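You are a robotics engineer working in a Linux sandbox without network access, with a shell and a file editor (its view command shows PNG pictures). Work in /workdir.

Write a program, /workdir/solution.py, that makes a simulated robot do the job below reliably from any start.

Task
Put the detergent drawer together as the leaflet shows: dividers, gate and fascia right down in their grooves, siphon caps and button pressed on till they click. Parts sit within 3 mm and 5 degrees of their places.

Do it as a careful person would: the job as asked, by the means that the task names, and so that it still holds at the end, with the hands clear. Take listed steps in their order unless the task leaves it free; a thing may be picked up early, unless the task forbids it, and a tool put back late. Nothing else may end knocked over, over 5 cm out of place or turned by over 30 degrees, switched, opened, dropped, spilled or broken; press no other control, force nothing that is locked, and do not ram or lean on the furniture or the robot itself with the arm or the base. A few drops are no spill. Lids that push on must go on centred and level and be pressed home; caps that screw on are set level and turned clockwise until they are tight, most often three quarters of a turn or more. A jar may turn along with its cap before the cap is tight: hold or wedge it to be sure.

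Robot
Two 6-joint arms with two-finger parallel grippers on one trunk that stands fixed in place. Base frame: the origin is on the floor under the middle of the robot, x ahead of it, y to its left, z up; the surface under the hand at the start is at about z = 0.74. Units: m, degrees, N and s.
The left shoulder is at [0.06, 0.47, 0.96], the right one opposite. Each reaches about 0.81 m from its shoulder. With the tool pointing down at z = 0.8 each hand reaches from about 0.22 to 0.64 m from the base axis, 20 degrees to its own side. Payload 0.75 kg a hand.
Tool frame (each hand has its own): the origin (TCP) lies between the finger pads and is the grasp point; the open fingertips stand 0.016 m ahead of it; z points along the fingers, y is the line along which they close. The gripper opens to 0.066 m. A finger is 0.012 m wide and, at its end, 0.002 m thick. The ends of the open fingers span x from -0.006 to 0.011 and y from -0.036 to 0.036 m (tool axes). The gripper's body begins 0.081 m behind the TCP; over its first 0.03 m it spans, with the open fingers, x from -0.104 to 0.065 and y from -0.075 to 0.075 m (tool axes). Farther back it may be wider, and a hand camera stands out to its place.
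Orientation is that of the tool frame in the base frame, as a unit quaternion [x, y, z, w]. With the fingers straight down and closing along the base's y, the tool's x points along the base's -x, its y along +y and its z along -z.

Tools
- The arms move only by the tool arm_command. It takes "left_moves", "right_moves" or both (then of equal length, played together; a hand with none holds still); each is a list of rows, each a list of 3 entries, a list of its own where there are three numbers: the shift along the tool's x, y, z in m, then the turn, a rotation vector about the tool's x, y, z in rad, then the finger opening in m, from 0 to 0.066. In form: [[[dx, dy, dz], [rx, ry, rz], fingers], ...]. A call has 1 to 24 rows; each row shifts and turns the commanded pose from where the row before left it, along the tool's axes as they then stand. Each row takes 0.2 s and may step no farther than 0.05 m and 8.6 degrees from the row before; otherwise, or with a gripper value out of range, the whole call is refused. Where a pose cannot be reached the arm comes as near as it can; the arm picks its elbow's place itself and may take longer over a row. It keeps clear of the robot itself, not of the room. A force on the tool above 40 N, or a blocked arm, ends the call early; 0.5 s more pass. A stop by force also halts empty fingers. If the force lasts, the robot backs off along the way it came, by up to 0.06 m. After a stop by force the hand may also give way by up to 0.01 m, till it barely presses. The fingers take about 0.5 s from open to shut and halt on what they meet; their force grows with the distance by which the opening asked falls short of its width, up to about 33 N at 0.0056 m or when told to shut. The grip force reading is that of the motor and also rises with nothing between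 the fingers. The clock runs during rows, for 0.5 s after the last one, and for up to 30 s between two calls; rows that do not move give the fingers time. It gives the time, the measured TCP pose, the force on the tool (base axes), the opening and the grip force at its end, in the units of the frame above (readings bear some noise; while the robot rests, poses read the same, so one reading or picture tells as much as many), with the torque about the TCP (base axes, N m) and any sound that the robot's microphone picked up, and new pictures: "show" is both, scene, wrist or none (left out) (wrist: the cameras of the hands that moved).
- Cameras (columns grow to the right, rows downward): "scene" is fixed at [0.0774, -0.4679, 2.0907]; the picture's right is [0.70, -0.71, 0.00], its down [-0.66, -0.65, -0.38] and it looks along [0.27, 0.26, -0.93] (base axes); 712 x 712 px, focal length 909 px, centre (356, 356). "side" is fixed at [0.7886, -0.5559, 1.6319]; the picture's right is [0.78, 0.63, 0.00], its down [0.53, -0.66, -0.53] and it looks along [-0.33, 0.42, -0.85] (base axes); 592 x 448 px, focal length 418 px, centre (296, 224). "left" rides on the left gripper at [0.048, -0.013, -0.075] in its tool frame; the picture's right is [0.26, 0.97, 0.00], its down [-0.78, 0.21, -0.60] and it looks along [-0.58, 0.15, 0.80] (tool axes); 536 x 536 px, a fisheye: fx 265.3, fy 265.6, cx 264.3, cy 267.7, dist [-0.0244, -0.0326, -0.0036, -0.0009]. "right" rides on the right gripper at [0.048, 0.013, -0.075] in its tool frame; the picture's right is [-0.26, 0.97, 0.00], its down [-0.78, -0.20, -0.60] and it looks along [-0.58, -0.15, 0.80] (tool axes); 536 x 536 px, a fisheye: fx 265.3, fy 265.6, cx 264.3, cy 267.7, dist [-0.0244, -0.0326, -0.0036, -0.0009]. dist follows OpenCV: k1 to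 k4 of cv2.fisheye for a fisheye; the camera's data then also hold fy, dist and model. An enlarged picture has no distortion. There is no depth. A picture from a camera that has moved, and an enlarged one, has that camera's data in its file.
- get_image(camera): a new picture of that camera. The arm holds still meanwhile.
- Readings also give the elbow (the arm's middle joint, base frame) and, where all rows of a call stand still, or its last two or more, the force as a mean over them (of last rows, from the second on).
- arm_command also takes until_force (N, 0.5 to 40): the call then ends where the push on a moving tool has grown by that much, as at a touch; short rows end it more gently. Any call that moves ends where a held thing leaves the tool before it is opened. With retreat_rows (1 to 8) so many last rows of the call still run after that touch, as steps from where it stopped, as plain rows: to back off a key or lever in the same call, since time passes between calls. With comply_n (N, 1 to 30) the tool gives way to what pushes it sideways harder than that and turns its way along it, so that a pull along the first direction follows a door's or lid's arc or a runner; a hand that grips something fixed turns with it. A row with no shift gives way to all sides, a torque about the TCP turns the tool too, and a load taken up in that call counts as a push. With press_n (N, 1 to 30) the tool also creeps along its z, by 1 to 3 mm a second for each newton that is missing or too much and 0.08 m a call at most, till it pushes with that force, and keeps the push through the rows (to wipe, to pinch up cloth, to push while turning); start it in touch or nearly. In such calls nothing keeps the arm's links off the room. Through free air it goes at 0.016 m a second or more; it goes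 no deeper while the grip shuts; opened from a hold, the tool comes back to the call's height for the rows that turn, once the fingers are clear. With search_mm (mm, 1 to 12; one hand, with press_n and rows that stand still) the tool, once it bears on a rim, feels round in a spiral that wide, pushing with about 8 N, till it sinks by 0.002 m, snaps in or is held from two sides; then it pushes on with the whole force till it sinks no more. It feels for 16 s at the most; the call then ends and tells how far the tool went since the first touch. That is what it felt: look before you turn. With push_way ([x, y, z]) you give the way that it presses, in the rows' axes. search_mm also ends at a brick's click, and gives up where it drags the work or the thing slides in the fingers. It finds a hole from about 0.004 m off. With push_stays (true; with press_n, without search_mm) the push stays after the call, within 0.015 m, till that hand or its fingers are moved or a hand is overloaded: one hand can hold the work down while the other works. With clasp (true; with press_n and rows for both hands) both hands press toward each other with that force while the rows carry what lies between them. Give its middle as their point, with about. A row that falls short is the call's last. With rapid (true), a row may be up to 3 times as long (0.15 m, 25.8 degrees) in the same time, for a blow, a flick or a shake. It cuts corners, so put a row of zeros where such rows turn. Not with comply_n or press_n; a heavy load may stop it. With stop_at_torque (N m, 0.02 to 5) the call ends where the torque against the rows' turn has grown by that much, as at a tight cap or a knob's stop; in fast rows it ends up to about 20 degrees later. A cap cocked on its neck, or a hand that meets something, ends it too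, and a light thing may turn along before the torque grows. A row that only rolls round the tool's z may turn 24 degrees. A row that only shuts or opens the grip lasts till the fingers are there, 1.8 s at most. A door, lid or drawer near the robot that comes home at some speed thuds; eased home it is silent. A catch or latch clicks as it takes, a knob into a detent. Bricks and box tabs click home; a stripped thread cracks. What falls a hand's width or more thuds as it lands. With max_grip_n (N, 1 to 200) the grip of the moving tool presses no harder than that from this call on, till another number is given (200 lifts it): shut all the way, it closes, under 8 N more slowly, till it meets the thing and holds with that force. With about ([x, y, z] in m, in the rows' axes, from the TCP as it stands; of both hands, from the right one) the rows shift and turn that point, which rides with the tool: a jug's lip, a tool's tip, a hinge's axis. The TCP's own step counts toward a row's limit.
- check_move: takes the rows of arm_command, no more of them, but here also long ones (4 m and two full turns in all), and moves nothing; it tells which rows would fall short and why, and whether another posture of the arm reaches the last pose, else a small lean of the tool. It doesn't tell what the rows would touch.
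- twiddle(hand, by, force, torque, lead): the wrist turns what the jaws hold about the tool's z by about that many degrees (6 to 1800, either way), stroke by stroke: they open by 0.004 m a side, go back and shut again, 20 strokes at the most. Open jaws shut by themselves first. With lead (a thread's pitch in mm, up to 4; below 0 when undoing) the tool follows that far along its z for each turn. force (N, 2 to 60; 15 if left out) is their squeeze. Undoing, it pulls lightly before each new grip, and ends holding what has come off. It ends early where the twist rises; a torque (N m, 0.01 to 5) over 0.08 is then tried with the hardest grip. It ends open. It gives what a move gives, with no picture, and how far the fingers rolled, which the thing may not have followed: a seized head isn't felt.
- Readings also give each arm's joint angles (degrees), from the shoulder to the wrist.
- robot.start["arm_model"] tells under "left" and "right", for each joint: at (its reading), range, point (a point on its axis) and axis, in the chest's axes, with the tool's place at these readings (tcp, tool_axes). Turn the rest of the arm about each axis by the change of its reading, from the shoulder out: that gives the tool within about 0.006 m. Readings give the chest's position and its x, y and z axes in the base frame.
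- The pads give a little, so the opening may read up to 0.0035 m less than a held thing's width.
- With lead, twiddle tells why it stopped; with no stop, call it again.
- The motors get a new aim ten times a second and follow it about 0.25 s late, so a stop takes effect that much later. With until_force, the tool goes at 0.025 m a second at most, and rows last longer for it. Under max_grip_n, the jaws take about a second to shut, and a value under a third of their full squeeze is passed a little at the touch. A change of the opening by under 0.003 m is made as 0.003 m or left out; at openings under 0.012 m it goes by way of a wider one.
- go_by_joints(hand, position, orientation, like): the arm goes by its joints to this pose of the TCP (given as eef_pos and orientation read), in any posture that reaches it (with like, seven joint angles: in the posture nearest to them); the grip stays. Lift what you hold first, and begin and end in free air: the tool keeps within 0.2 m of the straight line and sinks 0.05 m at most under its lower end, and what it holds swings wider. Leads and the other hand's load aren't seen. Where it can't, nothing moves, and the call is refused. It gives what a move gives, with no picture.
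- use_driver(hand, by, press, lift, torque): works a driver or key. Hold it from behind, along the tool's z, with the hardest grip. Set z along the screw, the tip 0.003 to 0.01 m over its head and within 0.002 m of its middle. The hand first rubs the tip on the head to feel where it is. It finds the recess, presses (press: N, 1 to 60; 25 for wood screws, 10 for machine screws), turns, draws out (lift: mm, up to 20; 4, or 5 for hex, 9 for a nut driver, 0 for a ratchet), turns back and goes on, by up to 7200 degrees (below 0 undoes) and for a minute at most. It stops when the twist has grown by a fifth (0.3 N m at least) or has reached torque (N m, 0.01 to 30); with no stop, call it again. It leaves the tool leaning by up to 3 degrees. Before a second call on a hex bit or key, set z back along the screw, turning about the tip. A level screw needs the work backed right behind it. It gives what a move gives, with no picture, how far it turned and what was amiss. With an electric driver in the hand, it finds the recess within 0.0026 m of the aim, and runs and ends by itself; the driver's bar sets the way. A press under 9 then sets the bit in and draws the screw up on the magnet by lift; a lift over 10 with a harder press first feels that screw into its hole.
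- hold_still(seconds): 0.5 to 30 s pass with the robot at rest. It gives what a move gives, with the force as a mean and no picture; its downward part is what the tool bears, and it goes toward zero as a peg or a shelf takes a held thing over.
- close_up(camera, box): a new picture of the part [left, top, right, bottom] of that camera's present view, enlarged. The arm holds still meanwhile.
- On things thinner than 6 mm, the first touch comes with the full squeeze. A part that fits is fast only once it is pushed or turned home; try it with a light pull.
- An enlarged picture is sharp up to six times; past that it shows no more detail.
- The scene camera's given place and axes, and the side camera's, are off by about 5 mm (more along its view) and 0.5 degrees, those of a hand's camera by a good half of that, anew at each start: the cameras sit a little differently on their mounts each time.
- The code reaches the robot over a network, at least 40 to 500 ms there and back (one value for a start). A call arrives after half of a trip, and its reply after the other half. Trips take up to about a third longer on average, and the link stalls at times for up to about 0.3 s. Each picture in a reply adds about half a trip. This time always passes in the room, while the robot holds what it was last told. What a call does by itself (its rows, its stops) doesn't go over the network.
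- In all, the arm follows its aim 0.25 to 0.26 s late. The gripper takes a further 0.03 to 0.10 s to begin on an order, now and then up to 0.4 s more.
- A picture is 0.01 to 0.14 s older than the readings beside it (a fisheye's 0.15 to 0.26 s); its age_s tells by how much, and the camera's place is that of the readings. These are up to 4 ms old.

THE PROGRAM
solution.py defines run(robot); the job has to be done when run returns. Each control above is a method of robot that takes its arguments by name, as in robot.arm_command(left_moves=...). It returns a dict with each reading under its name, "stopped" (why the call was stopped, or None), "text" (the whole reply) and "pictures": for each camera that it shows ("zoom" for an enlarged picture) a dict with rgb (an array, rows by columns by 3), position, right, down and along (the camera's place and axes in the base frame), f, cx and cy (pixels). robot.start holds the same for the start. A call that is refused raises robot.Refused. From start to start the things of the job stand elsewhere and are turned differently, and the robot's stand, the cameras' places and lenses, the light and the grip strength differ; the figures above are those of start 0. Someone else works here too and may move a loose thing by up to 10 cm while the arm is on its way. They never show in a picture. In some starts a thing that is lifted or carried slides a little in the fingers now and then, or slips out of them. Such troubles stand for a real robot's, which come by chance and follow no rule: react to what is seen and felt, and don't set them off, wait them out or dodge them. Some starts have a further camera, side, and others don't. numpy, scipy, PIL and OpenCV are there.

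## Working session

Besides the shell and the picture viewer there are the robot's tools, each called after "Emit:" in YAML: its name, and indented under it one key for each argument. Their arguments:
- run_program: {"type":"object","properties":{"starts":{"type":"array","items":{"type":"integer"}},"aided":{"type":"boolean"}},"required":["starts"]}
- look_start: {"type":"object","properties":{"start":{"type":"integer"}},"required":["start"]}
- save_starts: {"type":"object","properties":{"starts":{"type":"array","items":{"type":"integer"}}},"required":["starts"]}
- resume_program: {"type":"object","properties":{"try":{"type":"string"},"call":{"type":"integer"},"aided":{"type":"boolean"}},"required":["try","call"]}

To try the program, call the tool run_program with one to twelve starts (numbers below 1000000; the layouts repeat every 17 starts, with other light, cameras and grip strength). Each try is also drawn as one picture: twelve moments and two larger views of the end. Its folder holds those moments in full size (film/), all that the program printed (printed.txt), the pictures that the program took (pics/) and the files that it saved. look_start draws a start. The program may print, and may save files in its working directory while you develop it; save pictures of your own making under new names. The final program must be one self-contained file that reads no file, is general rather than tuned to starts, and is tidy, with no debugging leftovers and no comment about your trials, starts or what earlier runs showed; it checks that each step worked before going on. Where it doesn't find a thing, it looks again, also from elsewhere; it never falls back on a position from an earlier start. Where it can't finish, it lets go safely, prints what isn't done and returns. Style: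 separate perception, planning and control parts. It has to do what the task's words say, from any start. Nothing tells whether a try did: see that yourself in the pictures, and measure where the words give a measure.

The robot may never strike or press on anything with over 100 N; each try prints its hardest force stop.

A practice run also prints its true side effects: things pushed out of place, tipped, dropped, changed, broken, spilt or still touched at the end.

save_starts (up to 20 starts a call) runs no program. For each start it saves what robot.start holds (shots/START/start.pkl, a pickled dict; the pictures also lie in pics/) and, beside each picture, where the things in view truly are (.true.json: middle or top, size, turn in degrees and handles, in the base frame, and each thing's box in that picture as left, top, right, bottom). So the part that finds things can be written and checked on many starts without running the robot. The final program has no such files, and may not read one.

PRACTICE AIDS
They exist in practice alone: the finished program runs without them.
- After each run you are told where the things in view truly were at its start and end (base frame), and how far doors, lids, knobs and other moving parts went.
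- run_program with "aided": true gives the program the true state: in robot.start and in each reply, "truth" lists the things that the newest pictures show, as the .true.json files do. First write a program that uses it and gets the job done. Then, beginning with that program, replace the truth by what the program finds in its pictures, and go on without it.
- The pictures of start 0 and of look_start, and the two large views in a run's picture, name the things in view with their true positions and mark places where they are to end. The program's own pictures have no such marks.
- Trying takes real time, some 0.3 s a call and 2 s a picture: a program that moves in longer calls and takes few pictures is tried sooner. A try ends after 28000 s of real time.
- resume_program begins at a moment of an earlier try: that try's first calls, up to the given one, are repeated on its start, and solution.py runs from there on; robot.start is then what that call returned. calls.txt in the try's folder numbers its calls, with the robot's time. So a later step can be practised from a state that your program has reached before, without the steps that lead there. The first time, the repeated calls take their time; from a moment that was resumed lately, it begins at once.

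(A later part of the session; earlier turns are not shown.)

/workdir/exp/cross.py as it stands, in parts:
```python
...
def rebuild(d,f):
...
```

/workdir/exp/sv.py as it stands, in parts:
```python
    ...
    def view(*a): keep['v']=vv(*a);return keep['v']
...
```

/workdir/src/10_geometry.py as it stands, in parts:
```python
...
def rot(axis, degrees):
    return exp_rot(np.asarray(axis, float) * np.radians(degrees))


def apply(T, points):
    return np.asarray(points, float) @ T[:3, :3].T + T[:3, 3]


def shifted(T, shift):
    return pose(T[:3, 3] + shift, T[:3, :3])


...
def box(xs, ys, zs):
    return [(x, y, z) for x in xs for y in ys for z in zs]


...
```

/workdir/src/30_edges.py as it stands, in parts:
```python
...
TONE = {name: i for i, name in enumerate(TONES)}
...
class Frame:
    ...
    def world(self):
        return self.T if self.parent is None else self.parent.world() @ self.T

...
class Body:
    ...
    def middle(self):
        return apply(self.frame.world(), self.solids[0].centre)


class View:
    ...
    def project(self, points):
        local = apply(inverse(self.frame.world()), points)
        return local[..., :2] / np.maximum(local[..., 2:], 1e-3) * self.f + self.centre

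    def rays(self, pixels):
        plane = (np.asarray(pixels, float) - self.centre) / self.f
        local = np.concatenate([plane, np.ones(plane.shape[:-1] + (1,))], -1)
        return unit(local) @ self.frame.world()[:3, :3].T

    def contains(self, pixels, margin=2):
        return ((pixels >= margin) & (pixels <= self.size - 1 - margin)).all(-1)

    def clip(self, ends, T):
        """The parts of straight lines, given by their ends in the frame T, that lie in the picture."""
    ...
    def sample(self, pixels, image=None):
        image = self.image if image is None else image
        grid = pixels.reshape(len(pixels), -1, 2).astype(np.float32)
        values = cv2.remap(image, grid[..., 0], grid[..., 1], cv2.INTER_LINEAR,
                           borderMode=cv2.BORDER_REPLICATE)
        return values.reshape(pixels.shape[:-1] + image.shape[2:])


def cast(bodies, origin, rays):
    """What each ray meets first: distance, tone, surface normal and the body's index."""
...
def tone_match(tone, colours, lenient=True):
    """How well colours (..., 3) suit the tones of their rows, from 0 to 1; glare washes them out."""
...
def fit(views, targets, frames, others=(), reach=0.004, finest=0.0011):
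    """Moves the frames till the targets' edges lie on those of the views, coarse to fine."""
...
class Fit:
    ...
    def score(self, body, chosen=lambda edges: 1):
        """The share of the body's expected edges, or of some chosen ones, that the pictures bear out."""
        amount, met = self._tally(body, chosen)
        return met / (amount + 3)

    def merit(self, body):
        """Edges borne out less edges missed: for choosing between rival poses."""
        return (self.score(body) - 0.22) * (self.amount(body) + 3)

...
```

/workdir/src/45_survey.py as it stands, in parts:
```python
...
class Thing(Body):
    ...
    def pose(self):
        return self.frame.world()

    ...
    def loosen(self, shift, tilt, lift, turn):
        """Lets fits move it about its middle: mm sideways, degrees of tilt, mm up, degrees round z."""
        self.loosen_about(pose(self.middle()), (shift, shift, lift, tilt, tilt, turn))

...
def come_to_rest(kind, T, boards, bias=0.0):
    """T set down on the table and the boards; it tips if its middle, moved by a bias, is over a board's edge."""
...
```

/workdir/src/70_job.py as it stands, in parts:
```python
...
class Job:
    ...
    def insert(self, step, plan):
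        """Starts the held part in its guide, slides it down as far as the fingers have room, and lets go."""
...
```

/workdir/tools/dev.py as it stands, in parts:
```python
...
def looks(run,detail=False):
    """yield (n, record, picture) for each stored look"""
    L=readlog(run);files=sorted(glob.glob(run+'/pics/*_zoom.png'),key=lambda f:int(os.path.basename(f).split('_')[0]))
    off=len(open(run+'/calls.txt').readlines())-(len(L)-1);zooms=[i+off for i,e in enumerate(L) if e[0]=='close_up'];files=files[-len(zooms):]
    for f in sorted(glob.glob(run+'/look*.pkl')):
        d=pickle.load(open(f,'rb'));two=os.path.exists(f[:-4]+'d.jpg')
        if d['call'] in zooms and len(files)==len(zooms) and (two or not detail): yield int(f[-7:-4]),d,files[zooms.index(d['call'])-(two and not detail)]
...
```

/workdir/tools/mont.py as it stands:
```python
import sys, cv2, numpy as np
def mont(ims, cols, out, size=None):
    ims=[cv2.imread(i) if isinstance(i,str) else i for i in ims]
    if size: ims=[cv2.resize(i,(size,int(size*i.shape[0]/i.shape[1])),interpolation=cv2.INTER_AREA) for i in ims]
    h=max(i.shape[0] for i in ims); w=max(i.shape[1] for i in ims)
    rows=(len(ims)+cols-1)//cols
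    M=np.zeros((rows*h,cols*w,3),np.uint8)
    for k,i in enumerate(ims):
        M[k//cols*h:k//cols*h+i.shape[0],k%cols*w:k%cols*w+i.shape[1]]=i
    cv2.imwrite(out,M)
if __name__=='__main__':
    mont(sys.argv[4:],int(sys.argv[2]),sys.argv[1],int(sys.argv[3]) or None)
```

View /workdir/view/a.png

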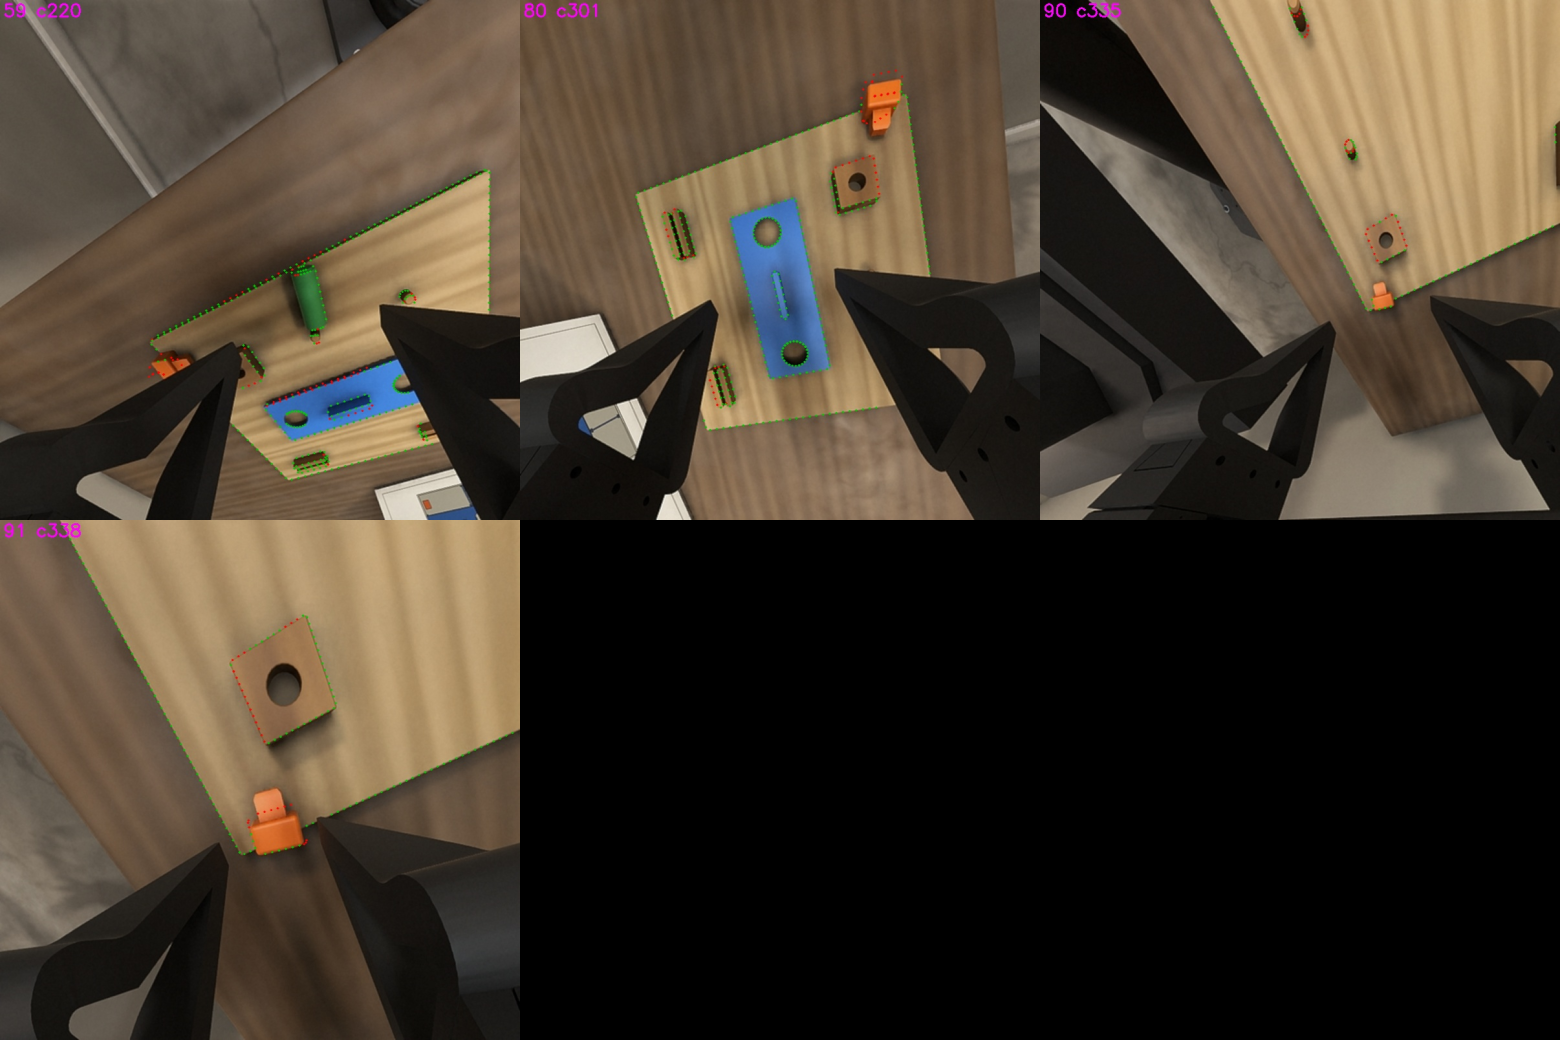

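```bash
cd /workdir && cat src/30_edges.py; cat exp/cross.py; cat tools/dev.py
```

```text
# ======================================================================================
# Perception: fitting shapes to the edges in pictures
# ======================================================================================

TONES = ("other", "white", "blue", "green", "orange", "grey", "wood", "peg", "hole", "robot", "finger")
TONE = {name: i for i, name in enumerate(TONES)}
LIGHTNESS = np.array([0.33, 0.95, 0.45, 0.40, 0.50, np.nan, 0.62, 0.33, np.nan, np.nan, 0.05])


class Frame:
    """A pose relative to a parent frame (or the room), with how well it is known."""

    def __init__(self, T, parent=None, spread=None):
        self.T, self.parent = T.copy(), parent
        self.expected, self.information = None, None
        if spread is not None:
            self.expect(spread)

    def expect(self, spread, T=None):
        """Lets fits move the frame; spread is in mm and degrees along its own axes."""
        if T is not None:
            self.T = T.copy()
        sigma = np.asarray(spread, float) * MM_DEG
        self.expected, self.information = self.T.copy(), np.diag(sigma ** -2.0)

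    def world(self):
        return self.T if self.parent is None else self.parent.world() @ self.T

    def chain(self):
        return [self] + (self.parent.chain() if self.parent else [])


class Body:
    """Solids that ride on a frame."""

    def __init__(self, solids, frame):
        self.solids, self.frame = solids, frame

    def middle(self):
        return apply(self.frame.world(), self.solids[0].centre)


class View:
    """One undistorted picture, and the frame of the camera that took it."""

    def __init__(self, picture, frame):
        self.frame, self.f = frame, picture["f"]
        self.centre = np.array([picture["cx"], picture["cy"]]) - 0.5
        self.rgb = picture["rgb"]
        self.image = np.asarray(self.rgb, np.float32)
        cv2.GaussianBlur(self.image, (0, 0), 0.7, dst=self.image)
        self.size = np.array(self.rgb.shape[1::-1])
        self.blockers = []

    def project(self, points):
        local = apply(inverse(self.frame.world()), points)
        return local[..., :2] / np.maximum(local[..., 2:], 1e-3) * self.f + self.centre

    def rays(self, pixels):
        plane = (np.asarray(pixels, float) - self.centre) / self.f
        local = np.concatenate([plane, np.ones(plane.shape[:-1] + (1,))], -1)
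        return unit(local) @ self.frame.world()[:3, :3].T

    def contains(self, pixels, margin=2):
        return ((pixels >= margin) & (pixels <= self.size - 1 - margin)).all(-1)

    def clip(self, ends, T):
        """The parts of straight lines, given by their ends in the frame T, that lie in the picture."""
        x, y, z = np.moveaxis(apply(inverse(self.frame.world()) @ T, ends), -1, 0)
        low, high = (4 - self.centre) / self.f, (self.size - 5 - self.centre) / self.f
        a, b = np.stack([z - 0.02, x - low[0] * z, high[0] * z - x, y - low[1] * z, high[1] * z - y]).transpose(2, 0, 1)
        crossing = a / np.where(a == b, 1, a - b)
        shares = np.c_[np.where(a < 0, crossing, 0).max(0), np.where(b < 0, crossing, 1).min(0)]
        inside = (shares[:, 0] < shares[:, 1]) & ((a >= 0) | (b >= 0)).all(0)
        return (ends[:, :1] + shares[..., None] * (ends[:, 1:] - ends[:, :1]))[inside]

    def sample(self, pixels, image=None):
        image = self.image if image is None else image
        grid = pixels.reshape(len(pixels), -1, 2).astype(np.float32)
        values = cv2.remap(image, grid[..., 0], grid[..., 1], cv2.INTER_LINEAR,
                           borderMode=cv2.BORDER_REPLICATE)
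        return values.reshape(pixels.shape[:-1] + image.shape[2:])


def cast(bodies, origin, rays):
    """What each ray meets first: distance, tone, surface normal and the body's index."""
    depth = np.full(len(rays), np.inf)
    tone, owner = np.zeros(len(rays), int), np.full(len(rays), -1)
    normal = np.tile(Z, (len(rays), 1))
    for index, body in enumerate(bodies):
        T = body.frame.world()
        local_origin, local_rays = apply(inverse(T), origin), rays @ T[:3, :3]
        for solid in body.solids:
            towards = solid.centre - local_origin
            slack = towards @ towards - solid.radius ** 2
            close = np.flatnonzero(local_rays @ towards >= np.sqrt(slack) if slack > 0
                                   else np.ones(len(rays), bool))
            if not len(close):
                continue
            t, face = solid.cast(local_origin, local_rays[close])
            nearer = t < depth[close]
            hit = close[nearer]
            depth[hit], tone[hit], owner[hit] = t[nearer], TONE[solid.tone], index
            normal[hit] = solid.normals[face[nearer]] @ T[:3, :3].T
    return depth, tone, normal, owner


def tone_match(tone, colours, lenient=True):
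    """How well colours (..., 3) suit the tones of their rows, from 0 to 1; glare washes them out."""
    r, g, b = np.moveaxis(colours + 6.0, -1, 0)
    blue = ramp(b / r, 1.05, 1.4)
    green = ramp(g / np.maximum(r, b), 1.08, 1.3)
    orange = ramp(r / g, 1.5, 1.8) * ramp(r / b, 2.4, 3.2)
    plain = 1 - np.maximum(np.maximum(blue, green), orange)
    pale = ramp(b / r, 0.55, 0.75)
    glare = lenient * ramp(colours.max(-1), 205, 230)
    by_tone = {"blue": np.maximum(blue, glare * ramp(b / r, 0.98, 1.08)),
               "green": np.maximum(green, glare * ramp(g / np.maximum(r, b), 1.0, 1.1)),
               "orange": np.maximum(orange, glare * ramp(r / b, 1.05, 1.3)),
               "grey": plain * pale,
               "white": plain * (0.3 + 0.7 * pale) * ramp(g, 35, 70),
               "wood": plain * (1 - ramp(b / r, 0.72, 0.9))}
    match = np.ones(r.shape)
    for name, value in by_tone.items():
        rows = tone == TONE[name]
        match[rows] = value[rows]
    return match


class Edges:
    """Points on the edges of a body that a view should show, and what the view has there."""

    def __init__(self, view, body, bodies, spacing, reach):
        self.view, self.body = view, body
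        self._choose_points(spacing)
        if len(self.points):
            self._keep_visible([b for b in bodies if b is not body] + view.blockers, reach)
        if len(self.points):
            self._read_profiles(reach)

    def _choose_points(self, spacing):
        view, T = self.view, self.body.frame.world()
        eye = apply(inverse(T), view.frame.world()[:3, 3])
        ends = []
        for solid in self.body.solids:
            facing = (solid.normals @ eye > solid.offsets)[solid.edge_faces]
            pair = solid.normals[solid.edge_faces]
            sharp = (pair[:, 0] * pair[:, 1]).sum(1) < 0.85
            ends.append(solid.corners[solid.edges[(facing[:, 0] != facing[:, 1]) | (facing.all(1) & sharp)]])
        ends = view.clip(np.concatenate(ends), T)
        pixels = view.project(apply(T, ends))
        length = norm(pixels[:, 1] - pixels[:, 0], axis=1)
        counts = np.round(np.where(length > 2.5, np.maximum(length / spacing, 1), 0)).astype(int)
        edge = np.repeat(np.arange(len(ends)), counts)
        share = (np.arange(len(edge)) - np.repeat(np.cumsum(counts) - counts, counts) + 0.5) / counts[edge]
        near, far = apply(inverse(view.frame.world()) @ T, ends[edge])[..., 2].T
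        along = ends[edge, 1] - ends[edge, 0]
        self.points = ends[edge, 0] + along * (share * near / (share * near + (1 - share) * far))[:, None]
        self.along = unit(along)
        self.weight = np.minimum(length[edge] / counts[edge] / spacing, 1.0)
        self.pixels = view.project(apply(T, self.points))
        tangent = unit(pixels[edge, 1] - pixels[edge, 0])
        self.normal = np.c_[-tangent[:, 1], tangent[:, 0]]

    def _keep(self, rows):
        for name in ("points", "along", "pixels", "normal", "weight"):
            setattr(self, name, getattr(self, name)[rows])

    def _keep_visible(self, others, reach):
        view, count = self.view, len(self.points)
        eye = view.frame.world()[:3, 3]
        distance = norm(apply(self.body.frame.world(), self.points) - eye, axis=1)
        sides = np.concatenate([self.pixels - 0.25 * self.normal, self.pixels + 0.25 * self.normal])
        depth, tone, normal, owner = (a.reshape((2, count) + a.shape[1:]) for a in
                                      cast([self.body] + others, eye, view.rays(sides)))
        slack = np.maximum(0.4 * MM, 3 * distance / view.f)
        seen = (depth > distance - slack).all(0) & (owner == 0).any(0)
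        step = (depth.max(0) > distance + 3 * slack)
        crease = (normal[0] * normal[1]).sum(1) < 0.85
        keep = seen & (step | crease | (tone[0] != tone[1])) & (tone != TONE["robot"]).all(0)
        shade = LIGHTNESS[tone] * (0.6 + 0.4 * np.clip(normal[..., 2], 0, 1))
        contrast = np.nan_to_num(np.log(shade[1] / shade[0]))
        self._keep(keep)
        self.tones = tone[:, keep]
        self.polarity = np.where(np.abs(contrast) > 0.4, np.sign(contrast), 0)[keep]
        outline = self.tones[0] != self.tones[1]
        self.weight = self.weight * np.where(outline, 1.0, 0.5)
        self.outline = outline

    def _read_profiles(self, reach):
        view = self.view
        self.pitch = max(1.0, reach / 16)
        image = view.image if self.pitch < 1.5 else cv2.GaussianBlur(view.image, (0, 0), 0.5 * self.pitch)
        count = int(np.ceil(reach / self.pitch)) + 2
        offsets = np.arange(-count, count + 1) * self.pitch
        line = self.pixels[:, None] + offsets[:, None] * self.normal[:, None]
        tangent = np.c_[self.normal[:, 1], -self.normal[:, 0]][:, None] * 1.5 * self.pitch
        back, middle, ahead = (view.sample(line + k * tangent, image) for k in (-1, 0, 1))
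        colours = (back + middle + ahead) / 3
        level = colours.mean(2)
        scale = 25.0 + (level[:, 1:-3] + level[:, 3:-1]) / 2
        change = (colours[:, 3:-1] - colours[:, 1:-3]) / scale[..., None]
        lengthwise = norm((ahead - back)[:, 2:-2], axis=2) / scale / 1.5
        strength = np.maximum(norm(change, axis=2) - 1.5 * lengthwise, 0)
        wrong_way = change.sum(2) * self.polarity[:, None] < 0
        suits = 1.0
        for side, near, beyond in ((0, colours[:, :-4], colours[:, 4:]), (1, colours[:, 4:], colours[:, :-4])):
            unblurred = np.maximum(near + 0.3 * (near - beyond), 0.4 * near)
            suits = suits * np.maximum(tone_match(self.tones[side], near), tone_match(self.tones[side], unblurred, False))
            vivid = np.isin(self.tones[side], [TONE[t] for t in ("blue", "green", "orange")]) & self.outline
            suits *= 1 - 0.8 * vivid[:, None] * tone_match(self.tones[side], beyond, False) ** 2 * (self.pitch > 1.5)
            wrong_way[vivid] = False
        slope = norm(colours[:, 3:-1] - colours[:, 1:-3], axis=2)
        left, centre, right = slope[:, :-2], slope[:, 1:-1], slope[:, 2:]
        peak = (centre > left) & (centre >= right)
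        fine = 0.5 * (left - right) / np.minimum(left - 2 * centre + right, -1e-6)
        quality = strength ** 2 / (strength ** 2 + 0.12 ** 2) * (0.1 + 0.9 * suits)
        quality = (quality * np.where(wrong_way, 0.1, 1) * view.contains(line[:, 2:-2]))[:, 1:-1] * peak
        best = np.argsort(-quality, axis=1)[:, :5]
        self.quality = np.take_along_axis(quality, best, 1)
        self.found = np.take_along_axis(offsets[3:-3] + self.pitch * np.clip(fine, -0.5, 0.5), best, 1)

    def offsets(self, T=None):
        """How far the points now lie, along their normals, from where they were laid out."""
        T = self.body.frame.world() if T is None else T
        return ((self.view.project(apply(T, self.points)) - self.pixels) * self.normal).sum(1)

    def pull(self, sigma):
        """For each point: how far its edge is away in pixels, and how much that is to be trusted."""
        miss = self.found - self.offsets()[:, None]
        belief = self.quality * np.exp(-0.5 * (miss / sigma) ** 2)
        total = belief.sum(1) + 1e-9
        return (belief * miss).sum(1) / total, self.weight * total / (total + 0.15)

    def support(self, sigma=1.0):
        """For each point, from 0 to 1, how clearly the picture has an edge right there."""
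        miss = self.found - self.offsets()[:, None]
        return (self.quality * np.exp(-0.5 * (miss / sigma) ** 2)).max(1)

    def jacobian(self, frame):
        """Change of the offsets with a nudge of the frame."""
        sign = (frame in self.body.frame.chain()) - (frame in self.view.frame.chain())
        if not sign:
            return np.zeros((len(self.points), 6))
        camera, F = self.view.frame.world(), frame.world()
        world = apply(self.body.frame.world(), self.points)
        local = apply(inverse(camera), world)
        depth = np.maximum(local[:, 2:], 1e-3)
        gradient = np.c_[self.normal, -(self.normal * local[:, :2]).sum(1, keepdims=True) / depth]
        gradient = (gradient * self.view.f / depth) @ camera[:3, :3].T @ F[:3, :3]
        return sign * np.c_[gradient, np.cross(apply(inverse(F), world), gradient)]


def lay_out(views, targets, others, spacing, reach):
    """Edges of all targets in all views; reach is in metres at the target."""
    result = []
    for view, body in itertools.product(views, targets):
        distance = norm(body.middle() - view.frame.world()[:3, 3])
        pixels = float(np.clip(reach * view.f / distance, 4, 110))
        edges = Edges(view, body, dict.fromkeys([*targets, *others]), spacing, pixels)
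        if len(edges.points):
            edges.reach = pixels
            result.append(edges)
    return result


def improve(groups, frames, pulls):
    """One Gauss-Newton step of the frames; pulls holds each group's misses and their weights."""
    size = 6 * len(frames)
    information, gradient = np.zeros((size, size)), np.zeros(size)
    for edges, (miss, weight) in zip(groups, pulls):
        J = np.hstack([edges.jacobian(frame) for frame in frames])
        information += (J * weight[:, None]).T @ J
        gradient += J.T @ (weight * miss)
    for k, frame in enumerate(frames):
        block = slice(6 * k, 6 * k + 6)
        information[block, block] += frame.information
        gradient[block] -= frame.information @ difference(frame.expected, frame.T)
    for frame, step in zip(frames, np.linalg.solve(information, gradient).reshape(-1, 6)):
        frame.T = nudged(frame.T, step)
    return information


def settle(groups, frames, shares):
    """Draws the edges onto what was found, over a shrinking range."""
    for share in shares:
        pulls = []
        for edges in groups:
            sigma = max(share * edges.reach, 0.9 * edges.pitch)
            miss, trust = edges.pull(sigma)
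            pulls.append((miss, trust / (sigma ** 2 * max(1.0, trust.sum() / 60))))
        information = improve(groups, frames, pulls)
    return information


def sweep(view, groups, reach, roll, count=3):
    """The best few shifts, turns and scalings in the picture of all these edges together."""
    pixels, normal, weight = (np.concatenate([getattr(g, name) for g in groups]) for name in ("pixels", "normal", "weight"))
    centre, chosen = pixels.mean(0), slice(None, None, len(pixels) // 250 + 1)
    pixels, normal, weight = pixels[chosen] - centre, normal[chosen], weight[chosen]
    cell = max(reach / 30, 2.0)
    span, size = int(reach / cell) + 1, max(np.percentile(norm(pixels, axis=1), 80), cell)
    small = cv2.resize(np.log(view.image + 25), None, fx=1 / cell, fy=1 / cell, interpolation=cv2.INTER_AREA)
    across, down = (cv2.Sobel(small, cv2.CV_32F, k, 1 - k) / 4 for k in (1, 0))
    maps = np.array([norm(across * np.cos(a) + down * np.sin(a), axis=2) for a in np.arange(8) * np.pi / 8])
    maps = np.maximum(maps - np.roll(maps, 4, 0), 0)
    maps = ndimage.gaussian_filter(maps / (maps + 0.15), (0, 0.8, 0.8))
    margin = 2 * span + 2
    maps = np.pad(maps, ((0, 0), (margin, margin), (margin, margin)), constant_values=maps.mean())
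    turns = int(np.radians(roll) * size / cell / 2)
    found = []
    for angle, scale in itertools.product(np.arange(-turns, turns + 1) * 2 * cell / size, (0.95, 1, 1.05)):
        M = scale * np.array([[np.cos(angle), -np.sin(angle)], [np.sin(angle), np.cos(angle)]])
        cells = np.round((pixels @ M.T + centre + 0.5) / cell - 0.5).astype(int) + margin - span
        cells = np.clip(cells, 0, np.array(maps.shape[:0:-1]) - 2 * span - 1)
        bins = np.round((np.arctan2(normal[:, 1], normal[:, 0]) + angle) * 8 / np.pi).astype(int) % 8
        total = sum(w * maps[k, y:y + 2 * span + 1, x:x + 2 * span + 1] for (x, y), k, w in zip(cells, bins, weight))
        for _ in range(count):
            _, best, _, at = cv2.minMaxLoc(total)
            cv2.circle(total, at, 3, 0.0, -1)
            found.append((best, M, (np.array(at) - span) * cell))
    kept = []
    for _, M, shift in sorted(found, key=lambda match: -match[0]):
        if len(kept) < count and all(norm(shift - s) + size * norm(M - N, 2) > 4 * cell for N, s in kept):
            kept.append((M, shift))
    return [[((g.pixels - centre) @ (M - np.eye(2)).T + shift) for g in groups] for M, shift in kept], cell


def search(view, targets, frames, others, reach, roll):
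    """Like fit, for edges that may lie far off: up to reach (m at the targets) and roll (degrees)."""
    groups = lay_out([view], targets, others, 11, 0)
    start, best = [frame.T for frame in frames], None
    if sum(len(g.points) for g in groups) < 6:
        return
    distance = np.median([norm(g.body.middle() - view.frame.world()[:3, 3]) for g in groups])
    matches, cell = sweep(view, groups, min(reach * view.f / distance, 250), roll)
    for moves in matches:
        for frame, T in zip(frames, start):
            frame.T = T
        for _ in range(4):
            improve(groups, frames, [((move * g.normal).sum(1) - g.offsets(), g.weight / (4 * cell) ** 2)
                                     for g, move in zip(groups, moves)])
        outcome = fit([view], targets, frames, others, 3 * cell * distance / view.f, 0.002)
        merit = sum(outcome.merit(target) for target in targets)
        if best is None or merit > best[0]:
            best = merit, [frame.T for frame in frames]
    for frame, T in zip(frames, best[1]):
        frame.T = T


def fit(views, targets, frames, others=(), reach=0.004, finest=0.0011):
    """Moves the frames till the targets' edges lie on those of the views, coarse to fine."""
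    reaches = [reach]
    while reaches[-1] > finest:
        reaches.append(reaches[-1] / 2.5)
    for r in reaches:
        groups = lay_out(views, targets, others, 7 if r == reaches[-1] else 11, r)
        information = settle(groups, frames, (0.5, 0.5, 0.4, 0.3, 0.25, 0.2, 0.15, 0.15))
    return Fit(groups, frames, information)


class Fit:
    """The outcome of a fit."""

    def __init__(self, groups, frames, information):
        self.groups, self.frames = groups, frames
        self.covariance = np.linalg.inv(information)

    def _tally(self, body, chosen):
        rows = [(g.weight * chosen(g), g.support(1.2 * g.pitch)) for g in self.groups if g.body is body]
        return sum(weight.sum() for weight, _ in rows), sum(weight @ support for weight, support in rows)

    def amount(self, body):
        return self._tally(body, lambda edges: 1)[0]

    def score(self, body, chosen=lambda edges: 1):
        """The share of the body's expected edges, or of some chosen ones, that the pictures bear out."""
        amount, met = self._tally(body, chosen)
        return met / (amount + 3)

    def merit(self, body):
        """Edges borne out less edges missed: for choosing between rival poses."""
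        return (self.score(body) - 0.22) * (self.amount(body) + 3)

    def spread(self, frame):
        k = 6 * self.frames.index(frame)
        return np.sqrt(np.diag(self.covariance)[k:k + 6]) / MM_DEG
import sys,time;sys.path.insert(0,'tools')
from dev import *
globals().update(load_src('47'))
def rebuild(d,f):
    tool=Frame(d['tool']);cam=Frame(inverse(d['tool'])@d['camera'],tool)
    v=View(pic(f),cam);v.blockers=[Body(finger_shapes(d['width']),tool)]
    th=[]
    for name,T,h,s in d['things']:
        t=Thing(name,T);t.grip,t.seated=(inverse(T)@d["tool"] if h else None),s;th.append(t)
    D=[t for t in th if t.name=='drawer']
    for t in th:
        if t.held: t.attach(tool,inverse(tool.T)@t.pose())
        elif t.seated and D: t.attach(D[0].frame,inverse(D[0].pose())@t.pose())
    return tool,v,th,D and D[0]
if __name__=='__main__':
  for run in sys.argv[1:]:
    for n,d,f in looks(run):
        if n%3: continue
        tool,v,th,D=rebuild(d,f)
        if not D or D.held: continue
        T=D.frame.T;out=[];t0=time.time()
        for dx in (0,-3,3,-6,6,-9,9,-12,12):
            D.frame.T=T@pose((dx*MM,0,0));D.loosen(2,.05,.1,.5)
            o=fit([v],[t for t in th if D.frame in t.frame.chain()],[D.frame],th,0.002,0.002)
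            out.append((o.merit(D),difference(T,D.frame.T)[0]/MM,o.score(D),o.score(D,lambda e:np.abs(e.along[:,0])<.5),o._tally(D,lambda e:np.abs(e.along[:,0])<.5)[0]))
        out=np.array(out);b=out[:,0].argmax();riv=out[np.abs(out[:,1]-out[b,1])>1.5]
        if out[0,4]>10: print(run[-7:],n,'here',out[0].round(2),'best',out[b].round(2) if abs(out[b,1]-out[0,1])>1 else '', 'rival',riv[riv[:,0].argmax()][[0,1,3]].round(2) if len(riv) else '',round(time.time()-t0,1))
import glob, json, os, sys, pickle
import numpy as np, cv2
np.set_printoptions(precision=3,suppress=True,linewidth=170)
def load_src(upto='99'):
    g={'__name__':'sol'}
    for f in sorted(glob.glob('/workdir/src/*.py')):
        if os.path.basename(f)[:2]<=upto: exec(compile(open(f).read(),f,'exec'),g)
    g.pop('__name__');return g
def pic(path):
    d=json.load(open(path[:-4]+'.json'));d['rgb']=cv2.imread(path)[:,:,::-1].copy();d['path']=path
    return d
def campose(p):
    T=np.eye(4);R=np.c_[p['right'],p['down'],p['along']];u,_,v=np.linalg.svd(R);T[:3,:3]=u@v;T[:3,3]=p['position'];return T
def draw(view,groups,scale=1,crop=None):
    im=cv2.resize(view.rgb[:,:,::-1],None,fx=scale,fy=scale,interpolation=cv2.INTER_CUBIC)
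    for g in groups:
        if g.view is not view: continue
        T=g.body.frame.world();px=view.project(g.points@T[:3,:3].T+T[:3,3]);s=g.support(1.2*g.pitch)
        for p,q in zip(px,s):
            c=(0,200,0) if q>0.4 else (0,0,255)
            cv2.circle(im,tuple(int(v) for v in ((p+0.5)*scale-0.5)*16),int(16*max(1,scale*0.6)),c,-1,cv2.LINE_AA,4)
    return im
def readlog(run):
    out=[];f=open(run+'/log.pkl','rb')
    while True:
        try: out.append(pickle.load(f))
        except EOFError: return out
sys.path.insert(0,'/workdir/tools')
from mont import mont
def looks(run,detail=False):
    """yield (n, record, picture) for each stored look"""
    L=readlog(run);files=sorted(glob.glob(run+'/pics/*_zoom.png'),key=lambda f:int(os.path.basename(f).split('_')[0]))
    off=len(open(run+'/calls.txt').readlines())-(len(L)-1);zooms=[i+off for i,e in enumerate(L) if e[0]=='close_up'];files=files[-len(zooms):]
    for f in sorted(glob.glob(run+'/look*.pkl')):
        d=pickle.load(open(f,'rb'));two=os.path.exists(f[:-4]+'d.jpg')
        if d['call'] in zooms and len(files)==len(zooms) and (two or not detail): yield int(f[-7:-4]),d,files[zooms.index(d['call'])-(two and not detail)]
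class Replay:
    """fake robot that hands out the stored pictures of a run from a call on"""
    Refused=KeyError
    def __init__(s,run,call):
        s.L=readlog(run);s.i=call;s.start=s.L[0][2]
        zf=sorted(glob.glob(run+'/pics/*_zoom.png'),key=lambda f:int(os.path.basename(f).split('_')[0]))
        sf=sorted(glob.glob(run+'/pics/*_scene.png'),key=lambda f:int(os.path.basename(f).split('_')[0]))
        zi=[i for i,e in enumerate(s.L) if e[0]=='close_up'];si=[i for i,e in enumerate(s.L) if e[0]=='get_image']
        s.files=dict(zip(zi[::-1],zf[::-1]));s.files.update(zip(si[::-1],sf[::-1]));s.surveys=si
    def nxt(s,name,key):
        s.i+=1
        while s.L[s.i][0]!=name: s.i+=1
        r=dict(s.L[s.i][2]);p=dict(r['pictures'][key]);p['rgb']=cv2.imread(s.files[s.i])[:,:,::-1].copy();r['pictures']={key:p};return r
    def get_image(s,camera): return s.nxt('get_image',camera)
    def close_up(s,camera,box): return s.nxt('close_up','zoom')
def state(G,run,call):
    class R:
        Refused=KeyError
    return G['restore'](R(),'/workdir/runs/%s/state%03d.pkl'%(run,call))
```

```bash
cd /workdir && cat > exp/btn2.py <<'E'
import sys;sys.path.insert(0,'exp')
from cross import *
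for run in sys.argv[1:]:
    for n,d,f in looks(run):
        B=[t for t in d['things'] if t[0]=='button' and not t[2] and not t[3]]
        if not B or norm(B[0][1][:3,3]-d['tool'][:3,3])>0.11: continue
        tool,v,th,D=rebuild(d,f);b=[t for t in th if t.name=='button'][0];boards=[t for t in th if t.kind.tone=='wood']
        T,m=b.pose(),b.middle();t0=time.time();out={}
        def tryat(P):
            b.frame.T=P;b.loosen(8,3,1,8);o=fit([v],[b],[b.frame],th,0.003);return round(o.merit(b),1),round(o.score(b),2)
        here=tryat(T)
        for k,rest in enumerate(b.kind.rests+[rot(X,180)]):
            res=[]
            for yaw in range(0,360 if k in(1,2) else 180,30):
                P=pose(rotation=rot(Z,yaw)@rest);P=come_to_rest(b.kind,shifted(P,m-apply(P,b.kind.centre)),boards)
                res.append(tryat(P))
            out[k]=max(res)
        print(run[-7:],n,'up' if T[2,2]>.8 else 'lyY' if abs(T[2,0])>.7 else 'lyX',*['%.0f/%.2f'%x for x in [here]+list(out.values())],round(time.time()-t0,1))
E
python3 exp/btn2.py runs/035_start16 runs/035_start1 runs/035_start4 runs/035_start10 runs/035_start11 runs/035_start12 runs/035_start13 runs/035_start14 runs/035_start15
```

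```text
start16 90 up 2/0.53 2/0.39 1/0.29 1/0.29 0/0.23 0.3
start16 91 up 4/0.39 5/0.40 10/0.54 -0/0.21 -0/0.21 0.4
start16 92 up 4/0.46 5/0.44 9/0.55 3/0.34 0/0.22 0.4
_start1 47 lyX 8/0.62 2/0.37 -0/0.21 7/0.61 1/0.30 0.4
_start1 49 lyX -1/0.00 -1/0.00 -1/0.00 -1/0.00 -1/0.00 0.2
_start1 50 lyX -1/0.00 -1/0.00 -1/0.00 -1/0.00 -1/0.00 0.2
_start1 51 lyX -1/0.00 -1/0.00 -1/0.00 -1/0.00 -1/0.00 0.2
_start1 62 lyX 12/0.67 -2/0.16 0/0.24 11/0.65 -1/0.17 0.4
_start1 63 lyX 14/0.67 0/0.23 3/0.32 14/0.65 1/0.26 0.4
_start1 84 lyX 4/0.51 1/0.28 3/0.35 4/0.54 2/0.30 0.4
_start1 85 lyX 7/0.43 -1/0.20 -0/0.22 13/0.57 -0/0.21 0.4
_start1 86 lyX 6/0.49 -1/0.18 -1/0.20 7/0.45 0/0.23 0.4
_start1 87 lyX 4/0.48 1/0.29 3/0.37 4/0.54 -0/0.20 0.4
_start1 88 lyX 22/0.72 12/0.50 -3/0.16 22/0.70 -1/0.18 0.4
_start1 89 lyX 4/0.50 1/0.27 2/0.34 4/0.50 2/0.32 0.4
_start1 90 lyX 13/0.68 1/0.28 6/0.45 16/0.75 -4/0.09 0.4
_start1 91 lyX 13/0.62 -1/0.19 4/0.34 13/0.64 -3/0.14 0.4
_start1 94 lyX 5/0.50 0/0.24 -0/0.21 4/0.44 -0/0.19 0.4
_start1 95 lyX 1/0.27 -1/0.15 0/0.22 0/0.26 -2/0.10 0.3
_start1 96 lyX 2/0.36 -1/0.07 1/0.28 2/0.35 -2/0.13 0.4
_start1 97 lyX 1/0.27 -1/0.17 -1/0.18 0/0.23 -5/0.06 0.4
_start1 98 lyX 9/0.54 -1/0.18 0/0.23 9/0.54 7/0.38 0.4
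_start1 99 lyX 10/0.59 -0/0.21 6/0.38 15/0.66 5/0.36 0.5
_start1 100 lyX 10/0.62 6/0.40 1/0.25 15/0.67 2/0.32 0.5
_start4 57 lyY -1/0.00 -1/0.00 -1/0.00 -1/0.00 -1/0.00 0.2
_start4 92 lyY -1/0.00 -1/0.00 -1/0.00 -1/0.00 -1/0.00 0.2
_start4 103 lyY 4/0.41 2/0.34 2/0.32 2/0.34 0/0.23 0.4
_start4 104 lyY 12/0.56 1/0.32 16/0.57 9/0.50 -1/0.20 0.4
_start4 105 lyY 12/0.57 4/0.34 11/0.56 4/0.33 -0/0.22 0.4
_start4 108 lyY 7/0.53 2/0.31 7/0.53 -0/0.20 -2/0.15 0.4
_start4 113 lyY 4/0.44 -0/0.19 5/0.45 2/0.37 -1/0.18 0.4
_start4 114 lyY 10/0.55 -1/0.19 10/0.55 5/0.38 -1/0.18 0.4
_start4 115 lyY 6/0.45 1/0.29 6/0.46 2/0.29 -2/0.16 0.4
start10 66 lyY 31/0.62 5/0.28 30/0.62 11/0.37 -13/0.08 0.5
start10 67 lyY 31/0.59 -6/0.16 31/0.59 20/0.50 -10/0.10 0.5
start10 102 lyY 3/0.39 1/0.33 4/0.44 2/0.35 -1/0.18 0.4
start10 103 lyY 7/0.42 -0/0.20 7/0.43 3/0.35 -3/0.15 0.4
start10 104 lyY 10/0.48 0/0.23 9/0.46 2/0.28 -3/0.15 0.4
start11 62 lyY 6/0.42 1/0.26 5/0.37 1/0.26 -2/0.17 0.4
start11 103 lyY 6/0.49 1/0.33 5/0.48 0/0.24 0/0.22 0.4
start11 104 lyY 10/0.53 2/0.34 11/0.55 0/0.22 -1/0.19 0.4
start11 105 lyY 7/0.47 1/0.32 9/0.48 -1/0.18 -0/0.22 0.4
start12 93 lyY 8/0.55 1/0.26 7/0.50 1/0.27 1/0.25 0.4
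start12 94 lyY 13/0.58 -1/0.16 9/0.49 -0/0.21 -2/0.15 0.4
start12 95 lyY 11/0.53 0/0.22 10/0.50 2/0.28 -1/0.19 0.4
start12 98 lyY 8/0.57 0/0.25 7/0.53 2/0.28 1/0.27 0.4
start12 102 lyY 11/0.54 1/0.25 11/0.55 0/0.24 1/0.24 0.4
start12 103 lyY 8/0.56 3/0.47 7/0.56 2/0.32 -1/0.17 0.4
start12 104 lyY 16/0.69 5/0.39 16/0.70 4/0.31 -4/0.13 0.4
start12 105 lyY 14/0.66 7/0.55 11/0.63 4/0.36 3/0.30 0.4
start12 108 lyY 8/0.51 2/0.31 7/0.49 -1/0.20 -2/0.14 0.4
start12 109 lyY 3/0.38 -0/0.22 2/0.32 -1/0.18 -2/0.15 0.4
start12 110 lyY 10/0.51 1/0.27 10/0.52 -0/0.21 -5/0.09 0.4
start12 111 lyY 10/0.51 -2/0.10 10/0.51 -0/0.21 -4/0.10 0.4
start13 107 lyY 6/0.52 3/0.46 6/0.46 3/0.41 -0/0.21 0.4
start13 108 lyY 8/0.50 4/0.41 10/0.55 3/0.31 -3/0.12 0.4
start13 109 lyY 9/0.57 7/0.51 11/0.60 2/0.31 -4/0.11 0.4
start13 112 lyY 5/0.47 3/0.42 6/0.50 -0/0.21 -0/0.20 0.4
start13 113 lyY 3/0.35 -1/0.12 2/0.33 -1/0.18 -3/0.08 0.4
start13 114 lyY 7/0.46 0/0.25 4/0.40 3/0.32 -5/0.06 0.4
start13 115 lyY 5/0.40 0/0.24 6/0.41 1/0.24 -3/0.13 0.4
start14 108 lyY 7/0.58 2/0.35 7/0.58 3/0.37 3/0.33 0.4
start14 109 lyY 12/0.60 -0/0.20 8/0.49 2/0.32 2/0.27 0.4
start14 110 lyY 8/0.52 0/0.23 8/0.51 1/0.25 3/0.31 0.4
start14 113 lyY 6/0.51 -2/0.14 7/0.54 2/0.29 -0/0.21 0.4
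start14 118 lyY 3/0.39 1/0.29 4/0.43 1/0.28 -1/0.16 0.4
start14 119 lyY 8/0.50 -1/0.18 9/0.51 1/0.26 1/0.25 0.4
start14 120 lyY 9/0.56 0/0.24 10/0.56 1/0.25 1/0.25 0.4
start15 60 lyY 24/0.69 -9/0.05 24/0.68 5/0.32 4/0.31 0.4
start15 61 lyY 20/0.65 -8/0.05 19/0.64 4/0.30 3/0.28 0.4
start15 62 lyY 10/0.58 -2/0.13 10/0.56 3/0.33 2/0.27 0.4
start15 107 lyY 3/0.40 -0/0.21 4/0.45 1/0.30 -1/0.14 0.4
start15 108 lyY 8/0.56 3/0.35 10/0.55 4/0.35 -4/0.12 0.4
start15 109 lyY 5/0.41 3/0.35 8/0.46 1/0.25 -3/0.14 0.4
```

```bash
cd /workdir && cat > exp/btn2.py <<'E'
import sys;sys.path.insert(0,'exp')
from cross import *
def overlap(view, thing, others):
    eye, spots = view.frame.world()[:3, 3], np.linspace(-1.7, 1.7, 45) * thing.kind.radius
    pixels = view.project(thing.middle()) + np.array(box(spots, spots, (0,)))[:, :2] * view.f / norm(thing.middle() - eye)
    pixels = pixels[view.contains(pixels)]
    if not len(pixels): return 0
    inside = cast([thing, *others, *view.blockers], eye, view.rays(pixels))[3] == 0
    tone, colours = np.full(len(pixels), TONE[thing.kind.tone]), view.sample(pixels)
    return (tone_match(tone, colours)[inside, 0] > 0.3).sum() / (inside | (tone_match(tone, colours, False)[:, 0] > 0.6)).sum().clip(1)
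for run in sys.argv[1:]:
    for n,d,f in looks(run):
        B=[t for t in d['things'] if t[0]=='button' and not t[2] and not t[3]]
        if not B or norm(B[0][1][:3,3]-d['tool'][:3,3])>0.11: continue
        tool,v,th,D=rebuild(d,f);b=[t for t in th if t.name=='button'][0];boards=[t for t in th if t.kind.tone=='wood']
        T,m=b.pose(),b.middle();t0=time.time();out={}
        def tryat(P):
            b.frame.T=P;b.loosen(8,3,1,8);o=fit([v],[b],[b.frame],th,0.003);return round(overlap(v,b,[t for t in th if t is not b]),2),round(o.merit(b),1),
        here=tryat(T)
        if here[0]==0: continue
        for k,rest in enumerate(b.kind.rests+[rot(X,180)]):
            res=[]
            for yaw in range(0,360 if k in(1,2) else 180,30):
                P=pose(rotation=rot(Z,yaw)@rest);P=come_to_rest(b.kind,shifted(P,m-apply(P,b.kind.centre)),boards)
                res.append(tryat(P))
            out[k]=max(res)
        print(run[-7:],n,'up' if T[2,2]>.8 else 'lyY' if abs(T[2,0])>.7 else 'lyX',*['%.2f/%.0f'%x for x in [here]+list(out.values())],round(time.time()-t0,1))
E
python3 exp/btn2.py runs/035_start16 runs/035_start1 runs/035_start4 runs/035_start10 runs/035_start13 runs/035_start15 | awk 'NR<4 || NR%2'
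```

```text
Traceback (most recent call last):
  File "/workdir/exp/btn2.py", line 19, in <module>
    here=tryat(T)
  File "/workdir/exp/btn2.py", line 18, in tryat
    b.frame.T=P;b.loosen(8,3,1,8);o=fit([v],[b],[b.frame],th,0.003);return round(overlap(v,b,[t for t in th if t is not b]),2),round(o.merit(b),1),
                                                                                 ~~~~~~~^^^^^^^^^^^^^^^^^^^^^^^^^^^^^^^^^^^
  File "/workdir/exp/btn2.py", line 10, in overlap
    return (tone_match(tone, colours)[inside, 0] > 0.3).sum() / (inside | (tone_match(tone, colours, False)[:, 0] > 0.6)).sum().clip(1)
            ~~~~~~~~~~~~~~~~~~~~~~~~~^^^^^^^^^^^
IndexError: too many indices for array: array is 1-dimensional, but 2 were indexed
```

```bash
cd /workdir && sed -i 's/\[inside, 0\]/[inside]/; s/False)\[:, 0\]/False)/' exp/btn2.py && python3 exp/btn2.py runs/035_start16 runs/035_start1 runs/035_start4 runs/035_start10 runs/035_start13 runs/035_start15 | awk 'NR<4 || NR%2'
```

```text
start16 90 up 0.85/2 0.84/2 0.89/1 0.83/1 0.93/0 0.5
start16 91 up 0.83/4 0.83/3 0.93/10 0.73/-0 0.89/-2 0.5
start16 92 up 0.84/4 0.83/5 0.94/9 0.78/3 0.90/-1 0.5
_start1 62 lyX 0.90/12 0.81/-2 0.80/-2 0.90/11 0.79/-2 0.5
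_start1 84 lyX 0.87/4 0.68/1 0.77/1 0.83/4 0.78/2 0.5
_start1 86 lyX 0.89/6 0.74/-1 0.79/-2 0.92/7 0.70/-2 0.5
_start1 88 lyX 0.96/22 0.81/12 0.69/-4 0.95/22 0.69/-1 0.5
_start1 90 lyX 0.82/13 0.68/1 0.82/6 0.86/16 0.67/-4 0.6
_start1 94 lyX 0.89/5 0.85/-2 0.85/-0 0.95/4 0.84/-1 0.5
_start1 96 lyX 0.99/2 1.00/-1 1.00/1 1.00/-2 1.00/-2 0.5
_start1 98 lyX 0.97/9 0.79/-2 0.95/-5 0.97/9 0.97/7 0.6
_start1 100 lyX 0.96/10 0.91/2 0.89/0 0.96/15 0.88/-0 0.6
_start4 104 lyY 0.98/12 0.82/1 0.98/16 0.92/9 0.78/-1 0.5
_start4 108 lyY 0.97/7 0.74/-2 0.98/7 0.74/-1 0.69/-4 0.5
_start4 114 lyY 0.96/10 0.72/-1 0.95/10 0.81/5 0.69/-3 0.5
start10 66 lyY 0.96/31 0.82/5 0.96/30 0.86/11 0.81/-15 0.6
start10 102 lyY 0.92/3 0.87/1 0.92/4 0.91/2 0.87/-1 0.5
start10 104 lyY 0.95/10 0.81/0 0.96/9 0.86/2 0.84/-8 0.5
start13 108 lyY 0.98/8 0.75/0 0.97/10 0.84/3 0.69/-4 0.5
start13 112 lyY 0.96/5 0.82/2 0.96/6 0.84/-0 0.76/-3 0.5
start13 114 lyY 0.97/7 0.95/-2 0.97/4 0.97/3 0.92/-7 0.5
start15 60 lyY 0.99/24 0.59/-10 0.99/24 0.86/2 0.82/4 0.5
start15 62 lyY 0.98/10 0.64/-4 0.97/10 0.85/3 0.83/0 0.5
start15 108 lyY 0.96/8 0.75/-2 0.95/8 0.84/4 0.73/-4 0.5
```

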